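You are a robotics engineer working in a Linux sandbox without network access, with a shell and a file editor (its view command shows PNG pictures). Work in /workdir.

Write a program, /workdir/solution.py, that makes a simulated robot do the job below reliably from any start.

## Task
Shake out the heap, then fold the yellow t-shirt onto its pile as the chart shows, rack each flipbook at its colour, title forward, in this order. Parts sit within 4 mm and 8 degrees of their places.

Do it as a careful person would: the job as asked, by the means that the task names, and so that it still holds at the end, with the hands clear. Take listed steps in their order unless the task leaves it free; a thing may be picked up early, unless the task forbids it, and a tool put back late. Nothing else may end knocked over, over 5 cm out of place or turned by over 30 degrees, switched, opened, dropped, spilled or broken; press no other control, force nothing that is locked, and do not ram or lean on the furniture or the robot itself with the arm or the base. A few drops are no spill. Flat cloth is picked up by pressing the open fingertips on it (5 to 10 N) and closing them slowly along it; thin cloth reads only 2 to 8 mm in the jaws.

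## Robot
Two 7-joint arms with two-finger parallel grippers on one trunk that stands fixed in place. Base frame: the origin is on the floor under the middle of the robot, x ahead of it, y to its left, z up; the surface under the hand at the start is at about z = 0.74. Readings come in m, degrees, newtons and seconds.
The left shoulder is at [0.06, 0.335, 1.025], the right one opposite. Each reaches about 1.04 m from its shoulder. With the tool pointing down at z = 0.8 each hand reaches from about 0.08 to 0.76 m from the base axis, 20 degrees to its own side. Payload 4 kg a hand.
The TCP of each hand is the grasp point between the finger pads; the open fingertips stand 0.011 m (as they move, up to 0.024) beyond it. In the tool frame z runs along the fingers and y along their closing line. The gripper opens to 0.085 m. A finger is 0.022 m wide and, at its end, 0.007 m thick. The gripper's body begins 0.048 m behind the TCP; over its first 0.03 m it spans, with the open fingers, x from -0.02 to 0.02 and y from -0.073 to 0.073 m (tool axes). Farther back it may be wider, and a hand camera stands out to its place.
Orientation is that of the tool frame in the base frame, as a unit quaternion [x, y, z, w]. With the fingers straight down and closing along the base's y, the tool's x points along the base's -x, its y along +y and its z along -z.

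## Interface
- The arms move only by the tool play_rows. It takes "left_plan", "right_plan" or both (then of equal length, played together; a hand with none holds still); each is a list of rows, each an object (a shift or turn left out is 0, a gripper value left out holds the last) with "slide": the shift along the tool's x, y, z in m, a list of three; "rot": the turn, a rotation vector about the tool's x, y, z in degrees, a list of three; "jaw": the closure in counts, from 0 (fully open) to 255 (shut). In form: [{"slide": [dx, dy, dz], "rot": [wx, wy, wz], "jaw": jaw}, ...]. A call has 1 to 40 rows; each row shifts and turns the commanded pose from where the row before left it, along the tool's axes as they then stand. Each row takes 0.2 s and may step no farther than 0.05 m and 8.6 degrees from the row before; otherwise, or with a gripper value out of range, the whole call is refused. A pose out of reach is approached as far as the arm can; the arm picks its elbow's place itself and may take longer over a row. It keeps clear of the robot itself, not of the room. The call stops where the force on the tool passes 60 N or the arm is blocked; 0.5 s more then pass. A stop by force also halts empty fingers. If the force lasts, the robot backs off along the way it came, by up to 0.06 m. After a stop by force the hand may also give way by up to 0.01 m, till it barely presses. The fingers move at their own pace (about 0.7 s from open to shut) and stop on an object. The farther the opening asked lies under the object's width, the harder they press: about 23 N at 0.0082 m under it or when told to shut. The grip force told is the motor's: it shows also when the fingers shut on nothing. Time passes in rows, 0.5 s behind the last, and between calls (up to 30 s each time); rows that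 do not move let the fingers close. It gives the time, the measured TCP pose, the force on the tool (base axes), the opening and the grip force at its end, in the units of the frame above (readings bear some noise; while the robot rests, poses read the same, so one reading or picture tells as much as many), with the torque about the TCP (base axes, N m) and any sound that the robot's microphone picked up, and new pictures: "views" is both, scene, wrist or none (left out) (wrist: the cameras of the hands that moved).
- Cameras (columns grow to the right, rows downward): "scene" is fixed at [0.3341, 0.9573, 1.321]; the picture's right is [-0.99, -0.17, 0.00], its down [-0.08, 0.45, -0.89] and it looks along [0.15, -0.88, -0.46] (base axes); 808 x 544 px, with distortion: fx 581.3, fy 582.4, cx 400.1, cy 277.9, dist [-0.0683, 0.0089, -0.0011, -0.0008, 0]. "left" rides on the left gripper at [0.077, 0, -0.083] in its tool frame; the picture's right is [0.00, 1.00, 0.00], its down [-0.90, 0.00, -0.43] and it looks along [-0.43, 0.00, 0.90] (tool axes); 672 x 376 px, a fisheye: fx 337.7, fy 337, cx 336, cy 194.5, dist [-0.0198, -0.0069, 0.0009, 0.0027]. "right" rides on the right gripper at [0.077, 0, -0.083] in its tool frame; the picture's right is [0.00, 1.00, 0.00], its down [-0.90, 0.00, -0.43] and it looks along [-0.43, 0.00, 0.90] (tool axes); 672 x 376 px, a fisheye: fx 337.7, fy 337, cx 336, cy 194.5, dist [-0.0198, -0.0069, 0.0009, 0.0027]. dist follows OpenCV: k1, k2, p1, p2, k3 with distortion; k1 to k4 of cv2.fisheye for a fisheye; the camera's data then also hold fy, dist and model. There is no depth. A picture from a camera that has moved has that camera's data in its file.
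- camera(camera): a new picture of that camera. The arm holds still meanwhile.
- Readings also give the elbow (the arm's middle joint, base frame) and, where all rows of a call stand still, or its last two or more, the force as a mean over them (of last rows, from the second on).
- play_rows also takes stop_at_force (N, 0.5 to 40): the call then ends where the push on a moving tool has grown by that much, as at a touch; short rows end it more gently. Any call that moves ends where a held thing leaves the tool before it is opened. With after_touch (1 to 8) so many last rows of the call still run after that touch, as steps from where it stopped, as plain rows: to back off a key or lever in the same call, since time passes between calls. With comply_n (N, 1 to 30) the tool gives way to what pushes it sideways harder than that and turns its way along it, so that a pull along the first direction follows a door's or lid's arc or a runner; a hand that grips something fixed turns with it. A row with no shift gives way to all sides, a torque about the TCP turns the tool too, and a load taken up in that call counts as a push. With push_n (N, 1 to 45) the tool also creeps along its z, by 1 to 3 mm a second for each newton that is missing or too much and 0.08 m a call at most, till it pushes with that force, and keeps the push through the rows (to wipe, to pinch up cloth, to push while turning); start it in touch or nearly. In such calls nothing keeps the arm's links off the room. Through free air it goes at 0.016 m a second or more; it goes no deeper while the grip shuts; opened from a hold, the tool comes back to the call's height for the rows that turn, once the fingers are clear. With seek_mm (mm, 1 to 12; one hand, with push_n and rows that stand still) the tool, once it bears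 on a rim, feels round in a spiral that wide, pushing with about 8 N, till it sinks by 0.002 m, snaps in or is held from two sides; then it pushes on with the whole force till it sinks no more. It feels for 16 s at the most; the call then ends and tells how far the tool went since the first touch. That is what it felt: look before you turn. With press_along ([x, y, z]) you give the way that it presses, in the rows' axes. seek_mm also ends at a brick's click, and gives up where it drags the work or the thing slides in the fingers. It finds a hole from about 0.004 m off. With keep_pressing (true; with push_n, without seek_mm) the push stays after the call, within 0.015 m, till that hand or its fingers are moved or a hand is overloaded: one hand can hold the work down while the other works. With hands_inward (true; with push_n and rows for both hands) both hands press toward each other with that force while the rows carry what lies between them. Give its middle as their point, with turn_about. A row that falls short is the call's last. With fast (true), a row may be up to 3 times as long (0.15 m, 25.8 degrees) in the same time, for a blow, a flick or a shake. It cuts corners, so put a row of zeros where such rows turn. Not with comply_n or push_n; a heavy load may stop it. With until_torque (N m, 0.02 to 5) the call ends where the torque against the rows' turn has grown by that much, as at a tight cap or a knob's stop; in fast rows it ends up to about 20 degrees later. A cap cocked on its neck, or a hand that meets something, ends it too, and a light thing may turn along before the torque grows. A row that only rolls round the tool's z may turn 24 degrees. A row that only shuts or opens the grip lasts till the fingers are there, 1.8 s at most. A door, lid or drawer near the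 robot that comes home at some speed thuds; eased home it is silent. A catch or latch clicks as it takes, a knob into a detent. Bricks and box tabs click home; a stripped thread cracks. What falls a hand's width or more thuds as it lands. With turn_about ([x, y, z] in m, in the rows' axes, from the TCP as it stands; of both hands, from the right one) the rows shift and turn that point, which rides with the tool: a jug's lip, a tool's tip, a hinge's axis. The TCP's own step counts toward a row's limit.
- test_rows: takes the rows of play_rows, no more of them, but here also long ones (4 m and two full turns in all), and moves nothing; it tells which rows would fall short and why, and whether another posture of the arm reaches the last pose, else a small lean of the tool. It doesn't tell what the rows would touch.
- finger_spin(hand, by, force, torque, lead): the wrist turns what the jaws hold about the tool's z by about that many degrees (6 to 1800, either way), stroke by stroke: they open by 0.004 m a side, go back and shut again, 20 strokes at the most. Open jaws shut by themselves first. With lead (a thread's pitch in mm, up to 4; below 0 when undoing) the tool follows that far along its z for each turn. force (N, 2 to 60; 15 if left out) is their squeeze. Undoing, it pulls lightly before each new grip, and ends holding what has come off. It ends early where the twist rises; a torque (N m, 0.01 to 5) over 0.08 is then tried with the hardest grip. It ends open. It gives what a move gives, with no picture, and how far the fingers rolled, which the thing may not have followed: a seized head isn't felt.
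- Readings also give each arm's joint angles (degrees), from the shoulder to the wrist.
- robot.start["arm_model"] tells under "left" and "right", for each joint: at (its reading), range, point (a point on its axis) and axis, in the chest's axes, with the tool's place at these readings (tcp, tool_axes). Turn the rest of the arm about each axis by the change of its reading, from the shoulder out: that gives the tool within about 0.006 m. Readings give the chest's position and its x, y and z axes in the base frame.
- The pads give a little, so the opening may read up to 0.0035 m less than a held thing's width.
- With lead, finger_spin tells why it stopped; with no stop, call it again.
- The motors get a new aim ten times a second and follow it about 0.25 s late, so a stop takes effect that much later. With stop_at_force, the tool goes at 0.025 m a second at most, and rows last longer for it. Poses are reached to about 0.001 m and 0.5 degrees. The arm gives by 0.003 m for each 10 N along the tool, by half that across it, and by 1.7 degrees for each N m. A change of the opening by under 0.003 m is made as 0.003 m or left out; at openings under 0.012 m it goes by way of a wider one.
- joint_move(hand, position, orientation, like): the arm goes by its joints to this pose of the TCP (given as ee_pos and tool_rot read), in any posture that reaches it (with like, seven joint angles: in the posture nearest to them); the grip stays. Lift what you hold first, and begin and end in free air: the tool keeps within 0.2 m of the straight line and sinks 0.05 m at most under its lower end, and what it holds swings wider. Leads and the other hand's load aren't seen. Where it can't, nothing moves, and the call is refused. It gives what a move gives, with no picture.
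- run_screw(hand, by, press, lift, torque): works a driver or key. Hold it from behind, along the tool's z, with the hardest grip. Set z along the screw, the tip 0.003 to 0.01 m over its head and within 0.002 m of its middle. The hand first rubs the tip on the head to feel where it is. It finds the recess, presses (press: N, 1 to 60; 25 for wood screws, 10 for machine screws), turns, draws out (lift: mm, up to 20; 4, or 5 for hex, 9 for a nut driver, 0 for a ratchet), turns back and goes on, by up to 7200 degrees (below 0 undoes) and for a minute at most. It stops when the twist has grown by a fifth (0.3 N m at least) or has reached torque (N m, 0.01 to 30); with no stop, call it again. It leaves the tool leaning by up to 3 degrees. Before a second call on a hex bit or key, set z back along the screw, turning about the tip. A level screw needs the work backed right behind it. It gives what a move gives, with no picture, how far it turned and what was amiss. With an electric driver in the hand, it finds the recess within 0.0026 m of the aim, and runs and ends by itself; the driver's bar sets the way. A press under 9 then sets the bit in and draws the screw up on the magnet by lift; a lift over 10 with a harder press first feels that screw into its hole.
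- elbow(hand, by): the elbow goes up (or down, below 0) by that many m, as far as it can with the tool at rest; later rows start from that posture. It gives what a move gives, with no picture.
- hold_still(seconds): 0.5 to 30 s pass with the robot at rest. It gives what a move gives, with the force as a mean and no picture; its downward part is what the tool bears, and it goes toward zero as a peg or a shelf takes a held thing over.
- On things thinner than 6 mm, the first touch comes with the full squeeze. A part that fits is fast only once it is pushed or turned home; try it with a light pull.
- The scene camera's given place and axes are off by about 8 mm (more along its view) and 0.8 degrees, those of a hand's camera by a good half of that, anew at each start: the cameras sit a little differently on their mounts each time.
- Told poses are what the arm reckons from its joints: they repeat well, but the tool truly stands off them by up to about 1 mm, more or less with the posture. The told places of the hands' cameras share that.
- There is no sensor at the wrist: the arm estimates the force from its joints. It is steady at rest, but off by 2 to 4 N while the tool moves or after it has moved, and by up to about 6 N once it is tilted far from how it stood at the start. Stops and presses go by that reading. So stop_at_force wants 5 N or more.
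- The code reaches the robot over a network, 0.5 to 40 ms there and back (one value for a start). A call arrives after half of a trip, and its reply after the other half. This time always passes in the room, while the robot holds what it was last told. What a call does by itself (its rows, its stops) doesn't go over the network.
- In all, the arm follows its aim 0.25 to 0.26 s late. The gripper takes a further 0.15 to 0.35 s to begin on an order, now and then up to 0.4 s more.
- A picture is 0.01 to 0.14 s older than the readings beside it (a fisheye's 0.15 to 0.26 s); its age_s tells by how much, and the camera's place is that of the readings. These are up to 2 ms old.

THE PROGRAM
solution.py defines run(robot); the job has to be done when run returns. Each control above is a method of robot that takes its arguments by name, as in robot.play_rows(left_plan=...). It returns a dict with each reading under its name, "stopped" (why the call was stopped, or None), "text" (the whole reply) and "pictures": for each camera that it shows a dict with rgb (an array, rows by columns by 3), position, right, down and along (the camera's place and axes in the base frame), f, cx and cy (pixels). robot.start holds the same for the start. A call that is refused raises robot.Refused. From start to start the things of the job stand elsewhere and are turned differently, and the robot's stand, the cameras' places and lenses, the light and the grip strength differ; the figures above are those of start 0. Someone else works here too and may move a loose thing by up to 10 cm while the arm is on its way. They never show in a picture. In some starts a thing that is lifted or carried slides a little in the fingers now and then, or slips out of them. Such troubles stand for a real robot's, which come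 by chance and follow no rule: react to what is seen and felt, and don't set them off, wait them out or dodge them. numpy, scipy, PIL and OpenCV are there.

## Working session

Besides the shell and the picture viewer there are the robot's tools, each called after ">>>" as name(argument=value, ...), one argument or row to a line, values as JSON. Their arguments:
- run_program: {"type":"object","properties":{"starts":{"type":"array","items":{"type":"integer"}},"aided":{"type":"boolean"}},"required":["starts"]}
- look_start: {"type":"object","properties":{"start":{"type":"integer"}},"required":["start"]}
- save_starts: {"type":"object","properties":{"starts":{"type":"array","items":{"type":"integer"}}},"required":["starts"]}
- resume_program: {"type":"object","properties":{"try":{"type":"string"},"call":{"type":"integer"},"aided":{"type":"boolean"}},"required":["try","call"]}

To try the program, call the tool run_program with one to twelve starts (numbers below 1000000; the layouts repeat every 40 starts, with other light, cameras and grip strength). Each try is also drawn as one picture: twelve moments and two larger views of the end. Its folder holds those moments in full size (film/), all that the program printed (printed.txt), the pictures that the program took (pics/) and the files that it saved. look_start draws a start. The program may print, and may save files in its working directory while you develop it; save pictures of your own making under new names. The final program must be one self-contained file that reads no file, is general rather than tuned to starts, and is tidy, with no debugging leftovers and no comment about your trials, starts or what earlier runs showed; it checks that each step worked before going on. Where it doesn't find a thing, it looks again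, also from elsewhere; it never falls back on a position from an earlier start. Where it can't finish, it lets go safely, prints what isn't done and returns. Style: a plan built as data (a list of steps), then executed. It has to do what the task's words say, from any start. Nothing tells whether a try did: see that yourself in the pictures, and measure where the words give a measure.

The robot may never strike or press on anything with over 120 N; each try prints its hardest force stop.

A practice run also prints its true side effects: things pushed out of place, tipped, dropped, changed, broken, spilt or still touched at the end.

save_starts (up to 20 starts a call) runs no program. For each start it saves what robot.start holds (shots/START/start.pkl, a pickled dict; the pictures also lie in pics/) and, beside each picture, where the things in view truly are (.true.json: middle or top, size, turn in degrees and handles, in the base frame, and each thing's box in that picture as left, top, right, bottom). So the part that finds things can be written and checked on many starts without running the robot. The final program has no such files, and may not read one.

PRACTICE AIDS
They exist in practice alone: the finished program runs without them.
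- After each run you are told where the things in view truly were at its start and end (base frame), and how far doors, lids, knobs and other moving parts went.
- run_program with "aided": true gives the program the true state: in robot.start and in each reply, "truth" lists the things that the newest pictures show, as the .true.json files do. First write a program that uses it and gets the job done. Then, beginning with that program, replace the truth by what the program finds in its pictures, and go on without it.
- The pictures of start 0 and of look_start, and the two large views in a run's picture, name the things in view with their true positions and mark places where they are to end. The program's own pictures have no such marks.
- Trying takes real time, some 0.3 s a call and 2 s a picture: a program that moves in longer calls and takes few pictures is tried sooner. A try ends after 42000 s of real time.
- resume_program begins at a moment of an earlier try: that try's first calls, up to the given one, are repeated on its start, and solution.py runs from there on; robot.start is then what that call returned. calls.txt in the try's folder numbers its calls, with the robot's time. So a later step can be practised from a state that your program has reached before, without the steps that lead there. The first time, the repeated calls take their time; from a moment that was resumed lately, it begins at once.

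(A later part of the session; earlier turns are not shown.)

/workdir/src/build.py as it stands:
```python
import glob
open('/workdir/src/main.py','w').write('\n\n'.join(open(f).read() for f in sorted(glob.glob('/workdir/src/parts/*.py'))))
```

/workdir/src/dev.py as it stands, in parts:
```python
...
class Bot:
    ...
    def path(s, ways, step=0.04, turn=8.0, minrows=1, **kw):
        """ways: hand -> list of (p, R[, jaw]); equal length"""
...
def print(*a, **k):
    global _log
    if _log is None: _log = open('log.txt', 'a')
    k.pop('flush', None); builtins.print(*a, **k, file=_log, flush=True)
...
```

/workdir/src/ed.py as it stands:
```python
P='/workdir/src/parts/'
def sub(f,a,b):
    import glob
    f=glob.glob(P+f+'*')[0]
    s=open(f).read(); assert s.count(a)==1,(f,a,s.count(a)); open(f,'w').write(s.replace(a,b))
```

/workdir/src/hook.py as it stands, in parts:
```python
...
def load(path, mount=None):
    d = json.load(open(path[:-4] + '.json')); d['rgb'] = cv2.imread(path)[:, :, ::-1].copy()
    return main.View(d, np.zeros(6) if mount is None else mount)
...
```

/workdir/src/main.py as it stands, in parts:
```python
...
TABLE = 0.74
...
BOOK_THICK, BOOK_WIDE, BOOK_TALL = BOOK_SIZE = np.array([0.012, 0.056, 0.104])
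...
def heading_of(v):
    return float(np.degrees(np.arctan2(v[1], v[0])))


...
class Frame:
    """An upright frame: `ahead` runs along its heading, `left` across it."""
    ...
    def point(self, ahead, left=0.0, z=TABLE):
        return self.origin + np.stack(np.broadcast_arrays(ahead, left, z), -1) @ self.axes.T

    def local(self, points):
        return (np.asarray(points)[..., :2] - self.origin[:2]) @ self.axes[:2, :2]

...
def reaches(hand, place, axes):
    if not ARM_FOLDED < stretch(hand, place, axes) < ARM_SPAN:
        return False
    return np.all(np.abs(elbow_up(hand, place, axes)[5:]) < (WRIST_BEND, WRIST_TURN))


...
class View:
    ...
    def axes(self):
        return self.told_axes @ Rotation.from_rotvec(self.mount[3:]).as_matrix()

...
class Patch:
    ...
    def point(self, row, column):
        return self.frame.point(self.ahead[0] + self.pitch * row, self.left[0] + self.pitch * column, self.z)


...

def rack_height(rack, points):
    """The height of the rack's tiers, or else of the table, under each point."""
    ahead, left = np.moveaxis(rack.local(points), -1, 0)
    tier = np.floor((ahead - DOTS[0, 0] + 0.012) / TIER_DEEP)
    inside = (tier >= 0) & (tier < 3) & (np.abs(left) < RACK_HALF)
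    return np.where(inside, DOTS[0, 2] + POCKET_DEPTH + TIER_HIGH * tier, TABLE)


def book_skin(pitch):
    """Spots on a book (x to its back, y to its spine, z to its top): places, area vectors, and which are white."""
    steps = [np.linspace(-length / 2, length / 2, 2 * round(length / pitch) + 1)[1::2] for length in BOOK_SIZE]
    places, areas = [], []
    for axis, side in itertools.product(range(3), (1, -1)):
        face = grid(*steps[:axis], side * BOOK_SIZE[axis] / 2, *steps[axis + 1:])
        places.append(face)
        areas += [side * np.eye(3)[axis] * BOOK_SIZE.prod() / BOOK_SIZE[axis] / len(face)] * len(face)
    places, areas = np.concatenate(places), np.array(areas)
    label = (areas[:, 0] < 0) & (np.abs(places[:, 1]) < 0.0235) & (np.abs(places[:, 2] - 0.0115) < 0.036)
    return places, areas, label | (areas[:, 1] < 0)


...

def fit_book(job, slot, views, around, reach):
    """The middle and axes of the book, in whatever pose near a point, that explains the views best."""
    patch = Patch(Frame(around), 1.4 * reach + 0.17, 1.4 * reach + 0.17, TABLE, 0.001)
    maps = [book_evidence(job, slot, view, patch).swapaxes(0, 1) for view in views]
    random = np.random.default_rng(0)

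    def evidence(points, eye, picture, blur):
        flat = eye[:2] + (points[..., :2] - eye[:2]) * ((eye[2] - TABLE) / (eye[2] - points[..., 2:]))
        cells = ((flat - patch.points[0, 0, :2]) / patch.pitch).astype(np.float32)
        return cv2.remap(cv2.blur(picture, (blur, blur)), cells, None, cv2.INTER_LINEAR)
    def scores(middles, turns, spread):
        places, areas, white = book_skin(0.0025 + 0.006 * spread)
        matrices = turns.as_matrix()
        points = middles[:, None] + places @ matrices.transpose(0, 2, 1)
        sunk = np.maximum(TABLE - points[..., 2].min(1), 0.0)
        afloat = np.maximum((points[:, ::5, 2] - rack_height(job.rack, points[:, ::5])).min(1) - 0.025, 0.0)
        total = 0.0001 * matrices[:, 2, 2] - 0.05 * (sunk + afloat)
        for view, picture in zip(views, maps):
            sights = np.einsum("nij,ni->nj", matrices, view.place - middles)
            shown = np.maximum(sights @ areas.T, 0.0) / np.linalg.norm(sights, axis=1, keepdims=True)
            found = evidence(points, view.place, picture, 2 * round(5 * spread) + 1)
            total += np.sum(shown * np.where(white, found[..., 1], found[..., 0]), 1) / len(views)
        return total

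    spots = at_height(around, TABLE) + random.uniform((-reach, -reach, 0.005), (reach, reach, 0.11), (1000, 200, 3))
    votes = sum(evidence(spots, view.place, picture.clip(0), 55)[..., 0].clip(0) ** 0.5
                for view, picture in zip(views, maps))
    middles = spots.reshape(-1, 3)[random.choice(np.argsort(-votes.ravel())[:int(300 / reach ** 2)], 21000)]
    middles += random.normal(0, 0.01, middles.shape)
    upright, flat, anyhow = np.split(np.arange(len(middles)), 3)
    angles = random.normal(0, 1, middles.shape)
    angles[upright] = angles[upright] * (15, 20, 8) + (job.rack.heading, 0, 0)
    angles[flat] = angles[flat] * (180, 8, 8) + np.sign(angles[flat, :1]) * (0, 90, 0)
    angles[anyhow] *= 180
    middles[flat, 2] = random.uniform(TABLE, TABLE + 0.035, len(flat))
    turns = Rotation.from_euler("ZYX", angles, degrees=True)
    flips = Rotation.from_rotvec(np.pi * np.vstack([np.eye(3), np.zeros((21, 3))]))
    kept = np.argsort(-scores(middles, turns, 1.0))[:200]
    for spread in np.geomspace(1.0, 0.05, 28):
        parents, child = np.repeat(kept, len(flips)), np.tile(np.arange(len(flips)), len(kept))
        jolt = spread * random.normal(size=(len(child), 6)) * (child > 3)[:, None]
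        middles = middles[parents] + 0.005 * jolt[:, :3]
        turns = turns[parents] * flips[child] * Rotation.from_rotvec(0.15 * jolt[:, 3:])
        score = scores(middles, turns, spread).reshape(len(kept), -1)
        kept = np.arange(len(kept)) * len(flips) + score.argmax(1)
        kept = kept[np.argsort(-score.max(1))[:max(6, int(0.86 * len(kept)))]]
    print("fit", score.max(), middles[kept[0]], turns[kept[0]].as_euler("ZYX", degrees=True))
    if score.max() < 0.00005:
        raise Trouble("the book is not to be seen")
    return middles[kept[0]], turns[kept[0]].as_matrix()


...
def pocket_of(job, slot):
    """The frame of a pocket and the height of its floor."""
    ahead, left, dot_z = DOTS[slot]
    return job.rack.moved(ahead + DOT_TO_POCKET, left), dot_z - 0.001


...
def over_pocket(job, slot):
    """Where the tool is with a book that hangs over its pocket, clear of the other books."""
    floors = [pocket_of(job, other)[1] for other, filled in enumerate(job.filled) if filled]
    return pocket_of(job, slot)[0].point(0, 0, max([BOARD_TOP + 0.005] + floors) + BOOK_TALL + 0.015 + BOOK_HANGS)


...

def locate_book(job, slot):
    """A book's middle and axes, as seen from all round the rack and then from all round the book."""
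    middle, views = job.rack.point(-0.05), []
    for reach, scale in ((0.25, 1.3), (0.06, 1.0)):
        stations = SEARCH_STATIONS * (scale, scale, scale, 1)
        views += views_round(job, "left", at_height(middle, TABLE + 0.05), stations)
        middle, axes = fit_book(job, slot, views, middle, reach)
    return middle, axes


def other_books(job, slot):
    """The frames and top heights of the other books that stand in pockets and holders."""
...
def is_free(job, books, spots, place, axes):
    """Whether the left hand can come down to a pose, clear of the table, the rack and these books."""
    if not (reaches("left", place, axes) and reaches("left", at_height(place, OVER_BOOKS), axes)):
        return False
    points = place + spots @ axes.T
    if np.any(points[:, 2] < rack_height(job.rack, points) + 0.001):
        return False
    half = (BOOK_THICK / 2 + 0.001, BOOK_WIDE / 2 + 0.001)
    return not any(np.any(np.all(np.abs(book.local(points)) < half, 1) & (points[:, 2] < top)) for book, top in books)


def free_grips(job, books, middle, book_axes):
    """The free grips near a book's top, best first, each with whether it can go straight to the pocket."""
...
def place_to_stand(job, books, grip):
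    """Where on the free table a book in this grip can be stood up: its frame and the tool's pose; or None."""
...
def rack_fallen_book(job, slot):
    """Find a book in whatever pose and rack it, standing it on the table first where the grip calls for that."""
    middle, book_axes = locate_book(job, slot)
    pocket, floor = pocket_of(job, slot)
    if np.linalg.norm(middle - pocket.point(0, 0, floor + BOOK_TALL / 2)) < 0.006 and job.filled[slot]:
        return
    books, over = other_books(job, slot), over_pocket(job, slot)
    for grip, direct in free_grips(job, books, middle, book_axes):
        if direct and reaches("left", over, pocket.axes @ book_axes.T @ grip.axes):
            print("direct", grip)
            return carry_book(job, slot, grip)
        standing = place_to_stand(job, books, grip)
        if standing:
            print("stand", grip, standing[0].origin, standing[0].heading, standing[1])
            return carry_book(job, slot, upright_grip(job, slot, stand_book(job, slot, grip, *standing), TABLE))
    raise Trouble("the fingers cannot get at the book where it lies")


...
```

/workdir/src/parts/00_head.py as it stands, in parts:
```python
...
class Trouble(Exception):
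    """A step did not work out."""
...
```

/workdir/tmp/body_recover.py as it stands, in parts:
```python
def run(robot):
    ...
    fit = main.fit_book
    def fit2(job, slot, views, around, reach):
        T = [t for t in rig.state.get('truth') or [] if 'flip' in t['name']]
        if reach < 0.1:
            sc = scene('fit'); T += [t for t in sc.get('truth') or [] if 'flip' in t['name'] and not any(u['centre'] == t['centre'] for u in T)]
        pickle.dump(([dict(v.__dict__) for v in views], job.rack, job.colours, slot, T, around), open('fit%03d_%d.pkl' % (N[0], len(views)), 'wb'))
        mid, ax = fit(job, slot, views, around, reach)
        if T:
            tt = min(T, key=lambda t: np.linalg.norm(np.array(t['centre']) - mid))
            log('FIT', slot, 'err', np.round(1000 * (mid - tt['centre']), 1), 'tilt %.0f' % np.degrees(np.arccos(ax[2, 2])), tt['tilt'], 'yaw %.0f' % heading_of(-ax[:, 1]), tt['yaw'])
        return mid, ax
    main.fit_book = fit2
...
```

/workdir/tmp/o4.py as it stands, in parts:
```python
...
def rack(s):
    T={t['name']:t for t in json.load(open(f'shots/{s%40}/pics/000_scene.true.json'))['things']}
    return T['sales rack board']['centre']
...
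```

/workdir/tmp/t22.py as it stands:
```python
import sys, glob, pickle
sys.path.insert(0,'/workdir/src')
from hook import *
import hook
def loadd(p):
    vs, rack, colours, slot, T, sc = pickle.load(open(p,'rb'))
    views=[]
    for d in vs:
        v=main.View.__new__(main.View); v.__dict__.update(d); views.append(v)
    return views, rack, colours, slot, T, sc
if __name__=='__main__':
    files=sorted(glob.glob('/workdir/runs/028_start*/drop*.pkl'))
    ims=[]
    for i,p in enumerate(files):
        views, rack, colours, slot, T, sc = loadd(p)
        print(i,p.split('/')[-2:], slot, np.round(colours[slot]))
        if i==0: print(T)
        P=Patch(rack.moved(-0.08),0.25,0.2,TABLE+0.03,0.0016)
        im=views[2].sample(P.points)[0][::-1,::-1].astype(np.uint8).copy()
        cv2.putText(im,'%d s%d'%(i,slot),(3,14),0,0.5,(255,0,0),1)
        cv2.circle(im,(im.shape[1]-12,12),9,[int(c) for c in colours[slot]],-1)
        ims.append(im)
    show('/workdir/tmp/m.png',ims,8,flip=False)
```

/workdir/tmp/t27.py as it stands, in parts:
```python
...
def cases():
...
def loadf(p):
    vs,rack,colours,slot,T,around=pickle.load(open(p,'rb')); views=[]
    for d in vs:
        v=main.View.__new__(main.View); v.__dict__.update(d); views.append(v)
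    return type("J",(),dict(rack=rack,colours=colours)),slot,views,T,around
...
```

View /workdir/tmp/m.png

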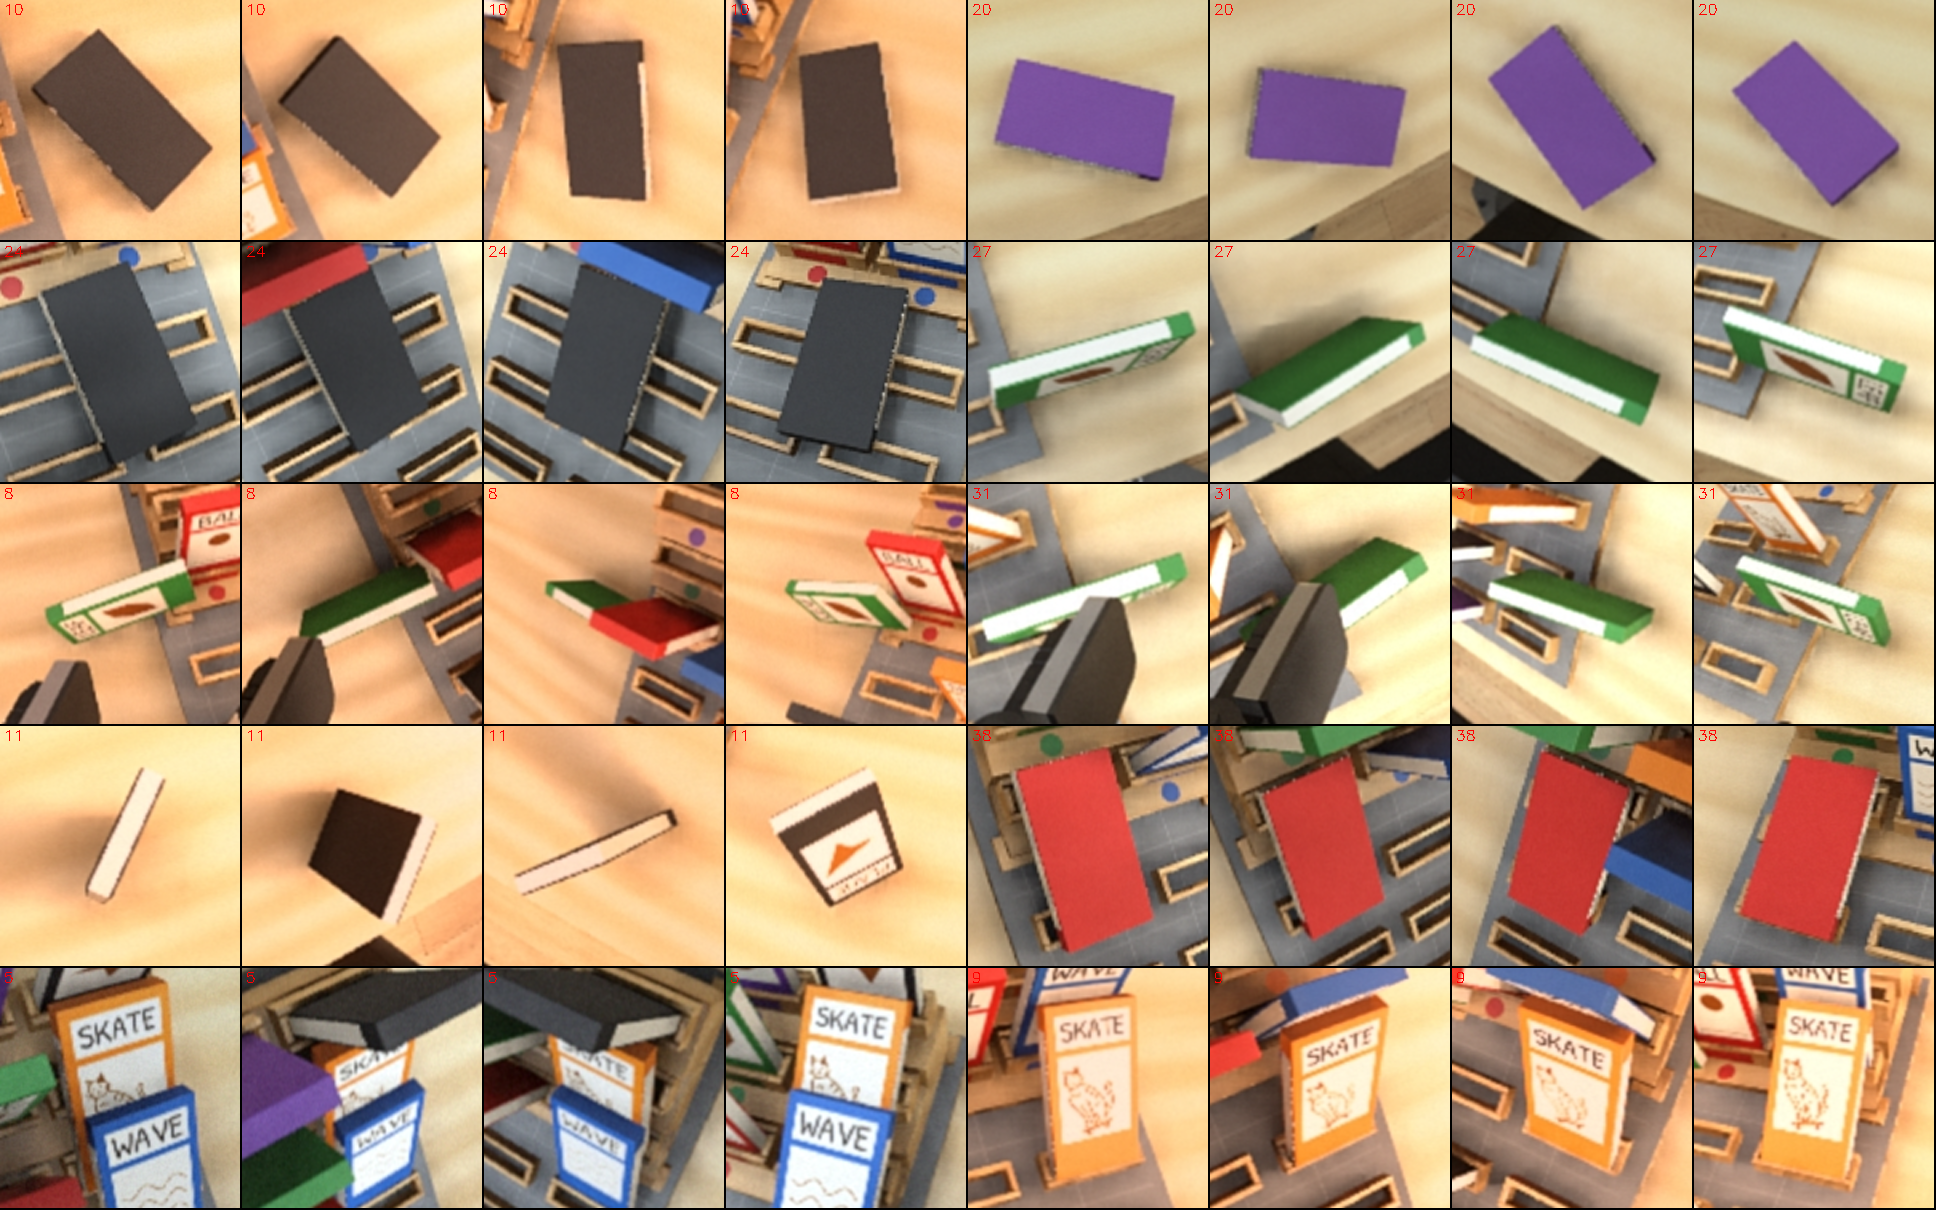

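```bash
cd /workdir/src; python3 - <<'E'
from ed import sub
sub('45', "(x to its back, y to its spine, z to its top)", "(x to its back, y to its left, z to its top)")
sub('45', "    return places, areas, label | (areas[:, 1] < 0)", "    pages = (areas[:, 0] == 0) & (places[:, 2] < 0.04)\n    return places, areas, label | pages")
sub('45', """        off = np.linalg.norm(shade[..., 1:] - 1.8 * wanted[1:], axis=-1) / np.linalg.norm(wanted[1:]) / 0.75
""", """        tint = (shade[..., 1] + 1j * shade[..., 2]) / (wanted[1] + 1j * wanted[2])
        off = np.maximum(np.abs(np.angle(tint)) / 0.42, 1.12 / np.maximum(np.abs(tint), 0.1))
""")
sub('75', "back, spine, up = book_axes.T", "back, left, up = book_axes.T")
sub('75', "((BOOK_WIDE, spine, back), (BOOK_THICK, back, spine))", "((BOOK_WIDE, left, back), (BOOK_THICK, back, left))")
E
python3 build.py; cd ..; cat > tmp/t28.py <<'E'
import sys,time; sys.path.insert(0,'/workdir/tmp')
from t27 import *
C=cases(); S=[]
main.print=lambda *a:S.append(a[1])
for i in [int(a) for a in sys.argv[1:]]:
    J,slot,views,T,around=loadf(C[i]); out='%d s%d '%(i,slot)
    try:
        mid,ax=fit_book(J,slot,views[:4],J.rack.point(-0.05),0.25)
        if len(views)>4: out+='(first off %.0f) '%(1000*np.linalg.norm((mid-around)[:2])); mid,ax=fit_book(J,slot,views,mid,0.06)
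    except Trouble: print(out,'not seen',S[-1]); continue
    tt=min(T,key=lambda t:np.linalg.norm(np.array(t['centre'])-mid))
    books=[(Frame(t['centre'],t['yaw']+90),t['foot_top_z'][1]) for t in T if t is not tt and t['tilt']<8]
    J.filled=[any(np.linalg.norm(pocket_of(J,s)[0].local(b.origin))<0.006 for b,_ in books) for s in range(6)]
    pickle.dump((J.rack,J.filled,slot,mid,ax,books),open('/workdir/tmp/pose%d.pkl'%i,'wb'))
    print(out,'score %.0f'%(1e5*S[-1]),'err',np.round(1000*(mid-tt['centre'])),'tilt %.0f/%d'%(np.degrees(np.arccos(ax[2,2])),tt['tilt']),'yaw %.0f/%d'%(heading_of(-ax[:,1]),tt['yaw']),flush=True)
E
export OMP_NUM_THREADS=1 OPENBLAS_NUM_THREADS=1; (python3 tmp/t28.py 0 2 4 7 8 9 10 11 19 > tmp/a.txt &  python3 tmp/t28.py 20 24 27 30 31 35 37 38 40 > tmp/b.txt; wait); cat tmp/a.txt tmp/b.txt
```

```text
0 s2 (first off 12)  score 72 err [-2. -0. -2.] tilt 65/66 yaw -88/-88
2 s0 (first off 4)  score 116 err [-2. -2.  3.] tilt 101/101 yaw 98/90
4 s1 (first off 0)  score 119 err [-1.  0. -1.] tilt 28/28 yaw -89/-90
7 s4 (first off 11)  score 28 err [-1.  0. -2.] tilt 14/11 yaw -90/-90
8 s2  score 19 err [-2. -4.  2.] tilt 100/102 yaw 78/90
9 s3 (first off 10)  score 12 err [-101.  -33.  -24.] tilt 90/49 yaw 91/-90
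10 s5 (first off 0)  score 154 err [-1. -1.  0.] tilt 90/90 yaw 115/115
11 s5 (first off 2)  score 35 err [-7. -7.  1.] tilt 1/180 yaw -43/136
19 s4 (first off 2)  score 234 err [2. 0. 0.] tilt 90/90 yaw -84/-83
20 s4 (first off 2)  score 131 err [0. 3. 0.] tilt 90/90 yaw -31/-31
24 s5 (first off 0)  score 455 err [ 0.  1. -2.] tilt 90/90 yaw -86/-85
27 s2 (first off 3)  score 82 err [-2.  2.  3.] tilt 101/102 yaw 100/89
30 s5 (first off 8)  score 154 err [-1. -2.  2.] tilt 106/106 yaw 93/90
31 s2 (first off 59)  not seen -9.11036846079157e-05
35 s1 (first off 2)  score 60 err [-2. -0.  4.] tilt 99/98 yaw 80/90
37 s4 (first off 5)  score 22 err [-19.  10.  -5.] tilt 10/21 yaw -90/-90
38 s0 (first off 1)  score 423 err [-2.  3. -3.] tilt 79/99 yaw 90/-90
40 s4 (first off 12)  score 58 err [-3. -3.  1.] tilt 105/105 yaw 79/90
```

```bash
cd /workdir/src; python3 - <<'E'
from ed import sub
sub('45', """    upright, flat, anyhow = np.split(np.arange(len(middles)), 3)
    angles = random.normal(0, 1, middles.shape)
    angles[upright] = angles[upright] * (15, 20, 8) + (job.rack.heading, 0, 0)
    angles[flat] = angles[flat] * (180, 8, 8) + np.sign(angles[flat, :1]) * (0, 90, 0)
    angles[anyhow] *= 180
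    middles[flat, 2] = random.uniform(TABLE, TABLE + 0.035, len(flat))
    turns = Rotation.from_euler("ZYX", angles, degrees=True)
""", """    guesses = random.normal(*np.moveaxis(random.choice(LIKELY_POSES, len(middles)), 1, 0))
    middles[:, 2] = TABLE + guesses[:, 0]
    turns = Rotation.from_euler("ZYX", guesses[:, 1:] + (job.rack.heading, 0, 0), degrees=True)
""")
sub('45', "def rack_height(", """# How a book comes to rest: the means and the spreads of its middle's height, its heading, pitch and roll.
LIKELY_POSES = np.array([((0.07, 0, 0, 0), (0.015, 12, 20, 8)), ((0.06, 0, 30, 0), (0.02, 12, 30, 8)),
                         ((0.015, 0, 90, 0), (0.01, 180, 8, 8)), ((0.015, 0, -90, 0), (0.01, 180, 8, 8)),
                         ((0.038, 0, 0, 100), (0.006, 15, 8, 10)), ((0.038, 0, 0, -100), (0.006, 15, 8, 10)),
                         ((0.045, 0, 0, 0), (0.02, 180, 180, 180))])


def rack_height(""")
E
python3 build.py; cd ..; export OMP_NUM_THREADS=1 OPENBLAS_NUM_THREADS=1; (python3 tmp/t28.py 0 3 5 8 16 17 > tmp/a.txt &  python3 tmp/t28.py 23 25 31 37 38 39 > tmp/b.txt; wait); cat tmp/a.txt tmp/b.txt
cat > tmp/t29.py <<'E'
import sys,time; sys.path.insert(0,'/workdir/tmp')
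from t27 import *
for f in sorted(glob.glob('/workdir/tmp/pose*.pkl'),key=lambda f:int(re.findall(r'\d+',f)[-1])):
    rack,filled,slot,mid,ax,books=pickle.load(open(f,'rb')); J=type("J",(),dict(rack=rack,filled=filled))
    res='NONE'; n=0; t=time.time()
    pocket,floor=pocket_of(J,slot); over=over_pocket(J,slot)
    for grip,direct in free_grips(J,books,mid,ax):
        n+=1
        d='%.0f f %s off %s'%(1000*grip.size,np.round(grip.axes[:,2],1),np.round(1000*ax.T@(grip.place-mid)))
        if direct and reaches('left',over,pocket.axes@ax.T@grip.axes): res='direct '+d; break
        st=place_to_stand(J,books,grip)
        if st: res='stand '+d+' h %.0f f %s'%(st[0].heading,np.round(st[1][1][:,2],1)); break
    print(re.findall(r'\d+',f)[-1],np.round(mid,2),np.round(ax[:,2],1),n,res,'%.0fs'%(time.time()-t))
E
python3 tmp/t29.py
```

```text
0 s2 (first off 12)  score 72 err [-2. -1. -1.] tilt 65/66 yaw -89/-88
3 s3 (first off 0)  score 246 err [-1.  0. -2.] tilt 30/31 yaw -89/-90
5 s3 (first off 81)  score 24 err [-3. -2. -1.] tilt 2/0 yaw -89/-90
8 s2  score 19 err [-2. -3.  2.] tilt 101/102 yaw 81/90
16 s0 (first off 0)  score 157 err [-2.  1.  0.] tilt 65/65 yaw -87/-87
17 s3 (first off 2)  score 271 err [0. 2. 0.] tilt 90/90 yaw -81/-79
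23 s2 (first off 2)  score 412 err [ 2.  1. -1.] tilt 90/90 yaw -90/-91
25 s0 (first off 1)  score 107 err [-1.  1. -1.] tilt 15/16 yaw -80/-80
31 s2 (first off 8)  not seen 1.8563515394395725e-05
37 s4 (first off 5)  score 22 err [-19.  10.  -5.] tilt 9/21 yaw -90/-90
38 s0 (first off 1)  score 423 err [-2.  2. -3.] tilt 79/99 yaw 91/-90
39 s1 (first off 1)  score 107 err [-1. -1. -0.] tilt 17/16 yaw -89/-90
0 [0.5  0.64 0.81] [0.9 0.  0.4] 1 stand 56 f [-0.2 -0.1 -1. ] off [-10.  -0.  47.] h -30 f [ 0.7 -0.4 -0.6] 0s
2 [0.42 0.32 0.78] [ 0.   1.  -0.2] 1 stand 12 f [ 0.  -0.7 -0.7] off [-0. -0. 40.] h -45 f [ 0.6  0.6 -0.6] 0s
3 [0.47 0.17 0.83] [-0.5 -0.   0.9] 1 direct 56 f [ 0.5  0.  -0.9] off [ 0.  0. 40.] 0s
4 [0.46 0.17 0.82] [0.5 0.  0.9] 1 direct 56 f [-0.2 -0.  -1. ] off [-3. -0. 52.] 0s
5 [0.45 0.24 0.81] [0. 0. 1.] 1 direct 56 f [ 0.1 -0.  -1. ] off [ 0.  0. 40.] 0s
7 [0.42 0.4  0.8 ] [ 0.2 -0.   1. ] 1 direct 56 f [-0.1  0.  -1. ] off [-0. -0. 40.] 0s
8 [0.53 0.41 0.78] [-0.1  1.  -0.2] 1 stand 12 f [ 0.  -0.7 -0.7] off [-0. -0. 40.] h -30 f [ 0.4  0.7 -0.6] 0s
9 [0.4  0.23 0.77] [-1. -0. -0.] 0 NONE 0s
10 [0.5  0.16 0.75] [0.9 0.4 0. ] 2 stand 56 f [-0. -0. -1.] off [15.  0. 45.] h 75 f [-0.3 -1.  -0. ] 0s
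11 [0.38 0.05 0.79] [-0.  0.  1.] 1 direct 56 f [ 0.1  0.1 -1. ] off [-0.  0. 40.] 0s
16 [0.58 0.39 0.78] [0.9 0.1 0.4] 1 stand 56 f [-0.2 -0.  -1. ] off [-12.   0.  18.] h -0 f [ 0.8 -0.  -0.6] 0s
17 [0.78 0.37 0.75] [-1.  -0.2  0. ] 1 stand 56 f [ 0.2  0.  -1. ] off [18.  0. 43.] h -120 f [ 0.5  0.9 -0.2] 0s
19 [0.75 0.27 0.75] [-1.  -0.1 -0. ] 1 stand 56 f [ 0.3  0.  -1. ] off [17.  0. 46.] h 75 f [-0.3 -0.9 -0.3] 0s
20 [ 0.37 -0.06  0.75] [-0.5 -0.9 -0. ] 1 stand 56 f [ 0.2  0.3 -1. ] off [17. -0. 46.] h 60 f [-0.5 -0.8 -0.3] 0s
23 [0.68 0.31 0.75] [-1.  0. -0.] 1 stand 56 f [ 0.2 -0.  -1. ] off [18. -0. 43.] h 75 f [-0.3 -1.  -0.2] 0s
24 [0.42 0.25 0.77] [-1.  -0.1  0. ] 1 stand 56 f [ 0.2  0.  -1. ] off [ 0.  0. 40.] h 60 f [-0.5 -0.9 -0.2] 0s
25 [0.56 0.26 0.8 ] [0.3 0.  1. ] 1 direct 56 f [-0.1 -0.  -1. ] off [ 0.  0. 40.] 0s
27 [0.32 0.03 0.78] [-0.  -1.  -0.2] 1 stand 12 f [-0.   0.5 -0.9] off [-0.  0. 40.] h -0 f [-0.  -1.  -0.3] 0s
30 [0.42 0.26 0.78] [-0.   1.  -0.3] 1 stand 12 f [ 0.  -0.8 -0.6] off [ 0.  0. 40.] h -45 f [ 0.6  0.6 -0.6] 0s
35 [0.4  0.31 0.78] [ 0.1  1.  -0.2] 1 stand 12 f [-0.1 -0.8 -0.6] off [ 0. -0. 40.] h -30 f [ 0.4  0.6 -0.7] 0s
37 [0.44 0.26 0.84] [ 0.  -0.2  1. ] 1 direct 56 f [ 0.1  0.2 -1. ] off [-2. -0. 52.] 0s
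38 [0.41 0.25 0.77] [1.  0.  0.2] 2 NONE 1s
39 [0.45 0.37 0.82] [0.  0.3 1. ] 1 stand 12 f [-0.  -0.2 -1. ] off [ 0.  0. 40.] h 0 f [-0.   0.1 -1. ] 0s
40 [0.26 0.51 0.78] [ 0.1  1.  -0.3] 1 stand 12 f [-0.1 -0.7 -0.8] off [-0.  0. 40.] h -15 f [ 0.2  0.9 -0.4] 0s
```

```bash
cd /workdir/src; python3 - <<'E'
from ed import sub
sub('45', "def book_skin(", '''def inside_books(books, points):
    """Which points lie in one of these upright books, each given as its frame and the height of its top."""
    inside = np.zeros(points.shape[:-1], bool)
    for book, top in books:
        inside |= np.all(np.abs(book.local(points)) < BOOK_SIZE[:2] / 2 + 0.001, -1) & (points[..., 2] < top)
    return inside


def book_skin(''')
sub('45', '''def fit_book(job, slot, views, around, reach):
    """The middle and axes of the book, in whatever pose near a point, that explains the views best."""''',
'''def fit_book(job, slot, others, views, around, reach):
    """The score, middle and axes of the book's pose near a point that explains the views best."""''')
sub('45', """        total = 0.0001 * matrices[:, 2, 2] - 0.05 * (sunk + afloat)
""", """        clash = inside_books(others, np.stack([middles, middles + 0.04 * matrices[..., 2]])).any(0)
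        total = 0.0001 * matrices[:, 2, 2] - 0.05 * (sunk + afloat) - 0.002 * clash
""")
sub('45', """    if score.max() < 0.00005:
        raise Trouble("the book is not to be seen")
    return middles""", """    return score.max(), middles""")
sub('75', "def locate_book(job, slot):", "def locate_book(job, slot, others):")
sub('75', """        middle, axes = fit_book(job, slot, views, middle, reach)
""", """        score, middle, axes = fit_book(job, slot, others, views, middle, reach)
    if score < 0.00005:
        raise Trouble("the book is not to be seen")
""")
sub('75', """    if np.any(points[:, 2] < rack_height(job.rack, points) + 0.001):
        return False
    half = (BOOK_THICK / 2 + 0.001, BOOK_WIDE / 2 + 0.001)
    return not any(np.any(np.all(np.abs(book.local(points)) < half, 1) & (points[:, 2] < top)) for book, top in books)
""", """    return np.all(points[:, 2] > rack_height(job.rack, points) + 0.001) and not inside_books(books, points).any()
""")
sub('75', """    middle, book_axes = locate_book(job, slot)
    pocket, floor = pocket_of(job, slot)
""", """    books, over = other_books(job, slot), over_pocket(job, slot)
    middle, book_axes = locate_book(job, slot, books)
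    pocket, floor = pocket_of(job, slot)
""")
sub('75', """        return
    books, over = other_books(job, slot), over_pocket(job, slot)
""", """        return
""")
E
python3 build.py; cd ..; sed -i 's/mid,ax=fit_book(J,slot,views\[:4\]/_,mid,ax=fit_book(J,slot,O,views[:4]/; s/mid,ax=fit_book(J,slot,views,/_,mid,ax=fit_book(J,slot,O,views,/; s/^    try:$/    O=[(pocket_of(J,s)[0],pocket_of(J,s)[1]+BOOK_TALL) for s in range(slot) if any(np.linalg.norm(pocket_of(J,s)[0].local(t["centre"]))<0.004 for t in T)]\n    try:/' tmp/t28.py; export OMP_NUM_THREADS=1 OPENBLAS_NUM_THREADS=1; (python3 tmp/t28.py 5 32 > tmp/a.txt &  python3 tmp/t28.py 37 1 > tmp/b.txt; wait); cat tmp/a.txt tmp/b.txt
sed -i 's/def fit2(job, slot, views/def fit2(job, slot, others, views/; s/mid, ax = fit(job, slot, views/sc, mid, ax = fit(job, slot, others, views/; s/return mid, ax/return sc, mid, ax/' tmp/body_recover.py
grep -E "^(DROP|FIT|Trouble|UNDONE|direct|stand|held|short)" runs/029_start111/log.txt | cut -c1-100 | head -30; grep -c "" runs/029_start*/log.txt | head -1; grep -h -B3 "Trouble" runs/029_start*/log.txt | grep Trouble | sed 's/.*: //' | cut -c1-60 | sort | uniq -c; ls runs/026_start48/*.png runs/026_start48/*.jpg | xargs -n1 basename | tr '\n' ' '; grep -E "^(STEP|lay|hem miss|flat|Trouble|UNDONE|print)" runs/026_start48/log.txt | cut -c1-140 | head -30
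```

```text
5 s3 (first off 1)  score 25 err [-0.  1. -2.] tilt 48/54 yaw -89/-90
32 s5 (first off 6)  score 43 err [-6. -2.  4.] tilt 3/0 yaw -79/-90
37 s4 (first off 5)  score 22 err [-19.  10.  -5.] tilt 9/21 yaw -90/-90
1 s5 (first off 0)  score 113 err [-1.  1. -3.] tilt 1/0 yaw -90/-90
DROP 0 0.05366135595233287
Trouble at 'rack the book of pocket 1': dropped
FIT 0 err [-1.4  0.6  0.3] tilt 16 16 yaw -78 -80.0
FIT 0 err [-1.3  0.7 -0.4] tilt 16 16 yaw -79 -80.0
direct Grip(place=array([0.5615, 0.2573, 0.839 ]), axes=array([[ 0.9818,  0.1899,  0.0041],
held [-14.85     0.0875  -0.0018] -0.5801550383657218
short 0 0 0.019194025611931065
held [-16.      0.089  -0.002] -0.9132668322563171
short 0 1.7 0.0175294614907191
held [-16.35     0.088   -0.0018] -0.873272313451767
short 0 -1.7 0.02017052933049479
held [-16.8      0.089   -0.0024] -0.9932713753223419
short 2.5 0 0.019423222578611288
held [-17.35     0.0915  -0.002 ] -1.006609060549736
short -2.5 0 0.013987455627012757
held [-17.15    0.092  -0.002] -1.0305839031934738
short 0 3.5 0.016164120099425916
held [-16.85     0.0865  -0.0014] -0.9808461221694947
short 0 -3.5 0.021629069739512063
Trouble at 'rack the book of pocket 1': the book would not go into its pocket
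FIT 0 err [-1.   0.8  2.2] tilt 18 18 yaw -80 -81.0
FIT 0 err [-0.5  1.2  0.3] tilt 18 18 yaw -80 -81.0
direct Grip(place=array([0.5617, 0.2578, 0.8386]), axes=array([[ 0.9847,  0.1711, -0.0326],
held [-16.5      0.091   -0.0002] -0.3731181201696396
short 0 0 0.0014881074129274863
held [-20.85     0.094   -0.0012] -1.0517164428472519
short 0 0 -0.0007999999999999119
held [-8.65    0.092  -0.0004] -0.7927902024239302
short 0 0 0.000500000000000167
DROP 3 0.06930330095896761
runs/029_start104/log.txt:456
      7 1 of the pockets lack their books
      1 2 of the pockets lack their books
      2 3 of the pockets lack their books
      2 4 of the pockets lack their books
     23 dropped
      4 the book does not stand where it was put
      1 the book is not in its holder
      1 the book is not in the fingers
      9 the book is not to be seen
      3 the book would not go into its pocket
     18 the fingers cannot get at the book where it lies
      5 the fingers met something beside the book
      4 the held thing left the tool; the commanded pose is now the 
film.png o025.png o043.png o046.png o052.png o065.png o081.png o097.png o107.png o120.png o136.png o152.png s058_shake_and_drag_pinch.jpg s060_shake_and_drag_carry.jpg s063_shake_and_drag_carry.jpg s071_shake_out_pinch.jpg s073_shake_and_lay_carry.jpg s076_shake_and_lay_carry.jpg s079_shake_out_release.jpg s087_shake_out_pinch.jpg s089_shake_and_lay_carry.jpg s092_shake_and_lay_carry.jpg s095_shake_out_release.jpg s100_shake_out_release.jpg s113_shake_and_drag_pinch.jpg s115_shake_and_drag_carry.jpg s118_shake_and_drag_carry.jpg s126_shake_out_pinch.jpg s128_shake_and_lay_carry.jpg s131_shake_and_lay_carry.jpg s134_shake_out_release.jpg s142_shake_out_pinch.jpg s144_shake_and_lay_carry.jpg s147_shake_and_lay_carry.jpg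 s150_shake_out_release.jpg s155_shake_out_release.jpg STEP find the rack 0
STEP find the pile 22
STEP shake the shirt out and spread it face down 46
hem miss 0.046527075111505424 49.92207003307047
lay 0 0.182 miss 0.0436 [0.013 0.132] [0.406 0.094] [0.2104 0.0356]
lay 1 0.182 miss 0.0232 [0.003 0.089] [0.358 0.128] [ 0.2158 -0.001 ]
hem miss 0.01661815311316866 -2.07792996692953
lay 0 0.203 miss 0.0378 [0.003 0.007] [0.352 0.084] [0.1898 0.0045]
lay 1 0.203 miss 0.0499 [0.004 0.012] [ 0.32  -0.192] [ 0.1822 -0.0095]
Trouble at 'shake the shirt out and spread it face down': the shirt would not lie flat
STEP shake the shirt out and spread it face down 159
Trouble at 'shake the shirt out and spread it face down': the shirt would not lie flat
STEP shake the shirt out and spread it face down 161
Trouble at 'shake the shirt out and spread it face down': the shirt would not lie flat
STEP shake the shirt out and spread it face down 163
Trouble at 'shake the shirt out and spread it face down': the shirt would not lie flat
STEP rack the book of pocket 1 165
STEP rack the book of pocket 2 180
STEP rack the book of pocket 3 195
STEP rack the book of pocket 4 210
STEP rack the book of pocket 5 225
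STEP rack the book of pocket 6 240
STEP check the rack 255
STEP take the hands clear 258
UNDONE ['shake the shirt out and spread it face down', 'fold the left side in', 'fold the right side in', 'fold the hem up', 'turn the shirt
```

```bash
cd /workdir; python3 - <<'E'
import cv2,numpy as np,glob
fs=['runs/026_start48/o%03d.png'%n for n in (52,65,81,97,107,120,136,152)]
ims=[cv2.imread(f) for f in fs]
H=max(i.shape[0] for i in ims); W=max(i.shape[1] for i in ims)
ims=[np.pad(i,((0,H-i.shape[0]),(0,W-i.shape[1]),(0,0))) for i in ims]
cv2.imwrite('tmp/m.png',np.vstack([np.hstack(ims[:4]),np.hstack(ims[4:])]))
E
for s in 51 54 59 60 61 64 65 71 73 74 77; do echo "== $s $(grep -E '^(lay|hem miss)' runs/026_start$s/log.txt | cut -c1-52 | sed 's/hem miss \(0\.[0-9]\{3\}\).*/H\1/; s/miss //' | tr '\n' '|')"; done
```

```text
== 51 H0.034|lay 0 0.21 0.0105 [0.    0.001] [0.4   0.102] [|H0.006|H0.004|
== 54 H0.037|lay 0 0.205 0.0073 [0.014 0.002] [0.384 0.016] |H0.006|H0.004|
== 59 H0.035|lay 0 0.207 0.0136 [0.003 0.001] [0.418 0.108] |lay 1 0.207 0.0134 [0.001 0.001] [0.408 0.114] |lay 2 0.207 0.0085 [0.001 0.001] [0.388 0.138] |H0.005|
== 60 H0.037|lay 0 0.204 0.0104 [0.001 0.005] [0.42  0.118] |H0.008|H0.006|
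== 61 H0.035|lay 0 0.205 0.0117 [0.002 0.   ] [0.416 0.106] |lay 1 0.205 0.0126 [0.001 0.002] [0.414 0.132] |lay 2 0.205 0.0117 [0.    0.001] [0.402 0.136] |H0.008|
== 64 H0.035|lay 0 0.208 0.0079 [0.002 0.005] [0.374 0.08 ] |H0.006|H0.002|
== 65 H0.035|lay 0 0.206 0.012 [0.001 0.001] [0.418 0.106] [|lay 1 0.206 0.0102 [0.001 0.001] [0.4   0.086] |H0.007|H0.003|
== 71 H0.034|lay 0 0.21 0.0102 [0.001 0.002] [0.384 0.114] [|H0.006|H0.003|
== 73 H0.035|lay 0 0.208 0.0104 [0.001 0.003] [0.396 0.108] |H0.006|H0.004|
== 74 H0.034|lay 0 0.204 0.009 [0.008 0.001] [0.394 0.074] [|H0.007|H0.005|
== 77 H0.037|lay 0 0.205 0.0107 [0.006 0.001] [ 0.364 -0.16 |H0.007|H0.007|
```

View /workdir/tmp/m.png

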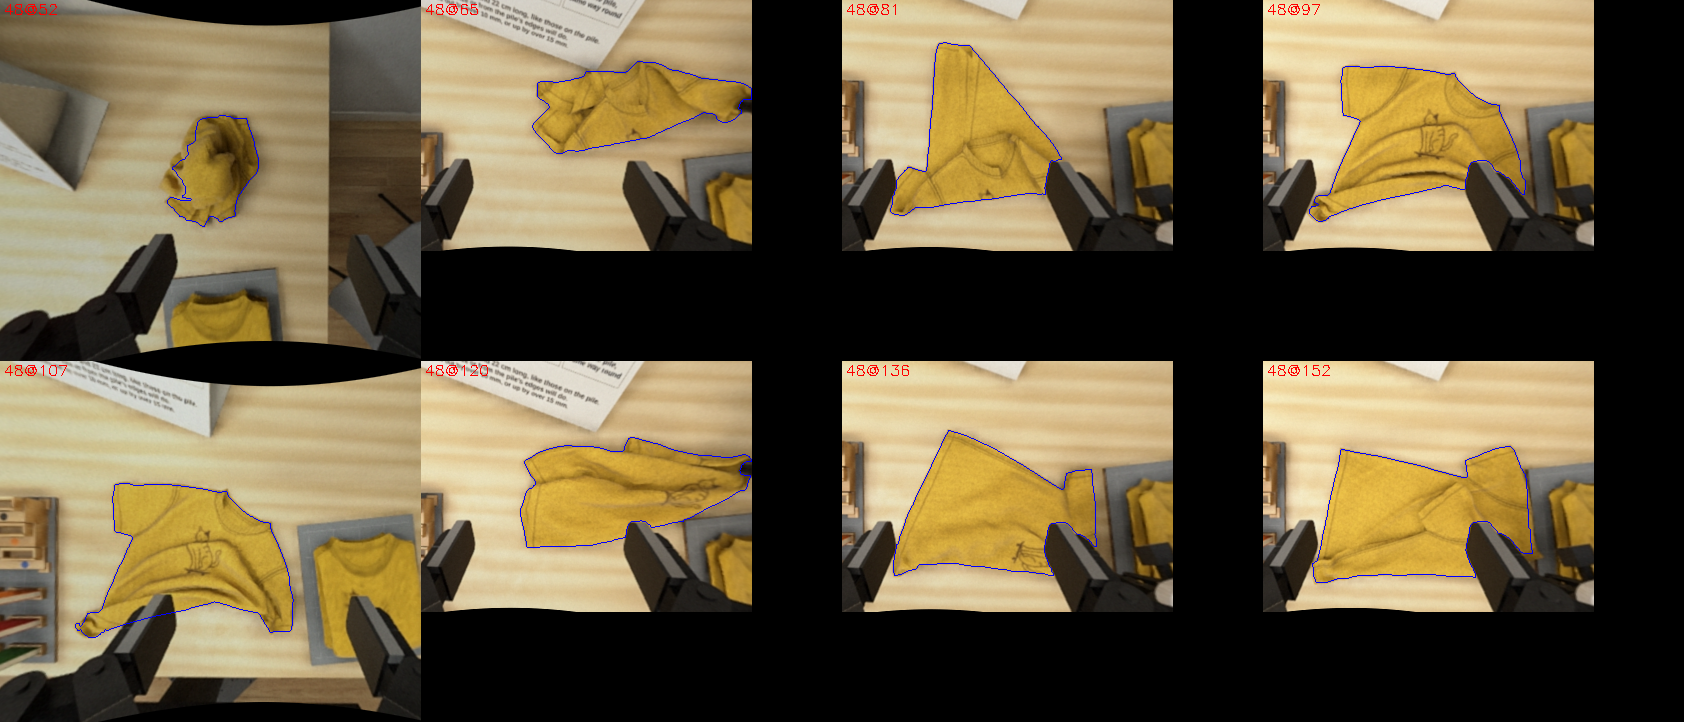

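```bash
cd /workdir; grep -E "TRUTH" runs/026_start48/log.txt | sed -n '1p;4p;8p' | cut -c1-250; sed -n '/^53 /,/^63 /p' runs/026_start48/log.txt | grep -v TRUTH | cut -c1-150; python3 - <<'E'
import cv2,numpy as np,glob
ims=[]
for s in (48,51,59,61,74,77):
    f=sorted(glob.glob('runs/026_start%d/o*.png'%s))
    f=[x for x in f if int(x[-7:-4])>46]
    a=cv2.imread(f[0]); b=cv2.imread(f[1])
    a=cv2.resize(a[100:260,130:290],(320,320),interpolation=cv2.INTER_CUBIC); b=cv2.resize(b,(320,243))
    ims.append(np.vstack([a,b]))
top=np.hstack(ims)
bot=np.hstack([cv2.resize(cv2.imread(f)[60:400,100:600],(480,326)) for f in sorted(glob.glob('runs/026_start48/s*.jpg'))[:3]+sorted(glob.glob('runs/026_start51/s*.jpg'))[1:2]])
cv2.imwrite('tmp/m.png',np.vstack([top,bot]))
E
```

```text
       TRUTH {'centre': [0.772, -0.416, 0.774], 'corners': [[0.669, -0.432, 0.742], [0.881, -0.484, 0.745], [0.879, -0.394, 0.753], [0.712, -0.322, 0.749]], 'top_z': 0.86, 'own_corners': [[0.836, -0.391, 0.742], [0.784, -0.411, 0.741], [0.711, -0.339
       TRUTH {'centre': [0.772, -0.416, 0.774], 'corners': [[0.669, -0.432, 0.742], [0.881, -0.484, 0.745], [0.879, -0.394, 0.753], [0.712, -0.322, 0.749]], 'top_z': 0.86, 'own_corners': [[0.836, -0.391, 0.742], [0.784, -0.411, 0.741], [0.711, -0.339
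       TRUTH {'centre': [0.772, -0.416, 0.774], 'corners': [[0.669, -0.432, 0.742], [0.881, -0.484, 0.745], [0.879, -0.394, 0.753], [0.712, -0.322, 0.749]], 'top_z': 0.86, 'own_corners': [[0.836, -0.391, 0.742], [0.784, -0.411, 0.741], [0.711, -0.339
53 joint_move  travel<pinch<shake_and_drag<shake_out<spread_shirt t 111.6 real 8  
       r [ 0.6812 -0.3733  0.9138] F [-0.3, -1.6, -0.2] op 0.085 0.1 q [0, 39, 2, 77, 6, 50, -26]
54 play_rows  follow<press_and_pinch<pinch<shake_and_drag<shake_out t 113.4 real 27  
       r [ 0.6811 -0.3743  0.7678] F [-1.9, -0.8, -0.7] op 0.0351 0.0 q [0, 51, 3, 84, 6, 32, -27]
55 play_rows  press_and_pinch<pinch<shake_and_drag<shake_out<spread_shirt t 115.5 real 99  
       r [ 0.6844 -0.3727  0.7676] F [0.1, 1.1, 7.8] op 0.0035 24.0 q [0, 51, 3, 84, 6, 30, -27]
56 play_rows  follow<move<press_and_pinch<pinch<shake_and_drag t 116.2 real 39  
       r [ 0.6804 -0.3748  0.7811] F [0.1, -3.6, -1.8] op 0.0035 23.8 q [0, 50, 3, 84, 6, 33, -27]
57 play_rows  jaws<press_and_pinch<pinch<shake_and_drag<shake_out t 116.9 real 34  
       r [ 0.6812 -0.3738  0.7815] F [-0.5, -2.7, -0.7] op 0.0035 23.6 q [0, 50, 3, 84, 6, 33, -27]
58 camera scene shake_and_drag<shake_out<spread_shirt<execute<run t 116.9 real 3  
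59 play_rows  follow<carry<shake_and_drag<shake_out<spread_shirt t 121.2 real 207  
       r [ 0.6    -0.1485  1.2833] F [-1.5, -2.0, -2.2] op 0.0035 23.8 q [7, 3, -12, 80, 0, 47, 0]
60 camera scene shake_and_drag<shake_out<spread_shirt<execute<run t 121.2 real 2  
61 play_rows  follow<dash<carry<shake<shake_and_drag t 125.6 real 231  
       r [ 0.5992 -0.1478  1.2833] F [-2.0, -1.4, -2.4] op 0.0035 23.8 q [7, 3, -12, 80, 0, 47, 0]
62 play_rows  follow<carry<shake_and_drag<shake_out<spread_shirt t 130.3 real 264  
       r [ 0.6509 -0.3906  0.8084] F [0.2, -1.3, 0.7] op 0.0035 23.8 q [-8, 44, -4, 91, 5, 30, -4]
63 camera scene shake_and_drag<shake_out<spread_shirt<execute<run t 130.3 real 3  
```

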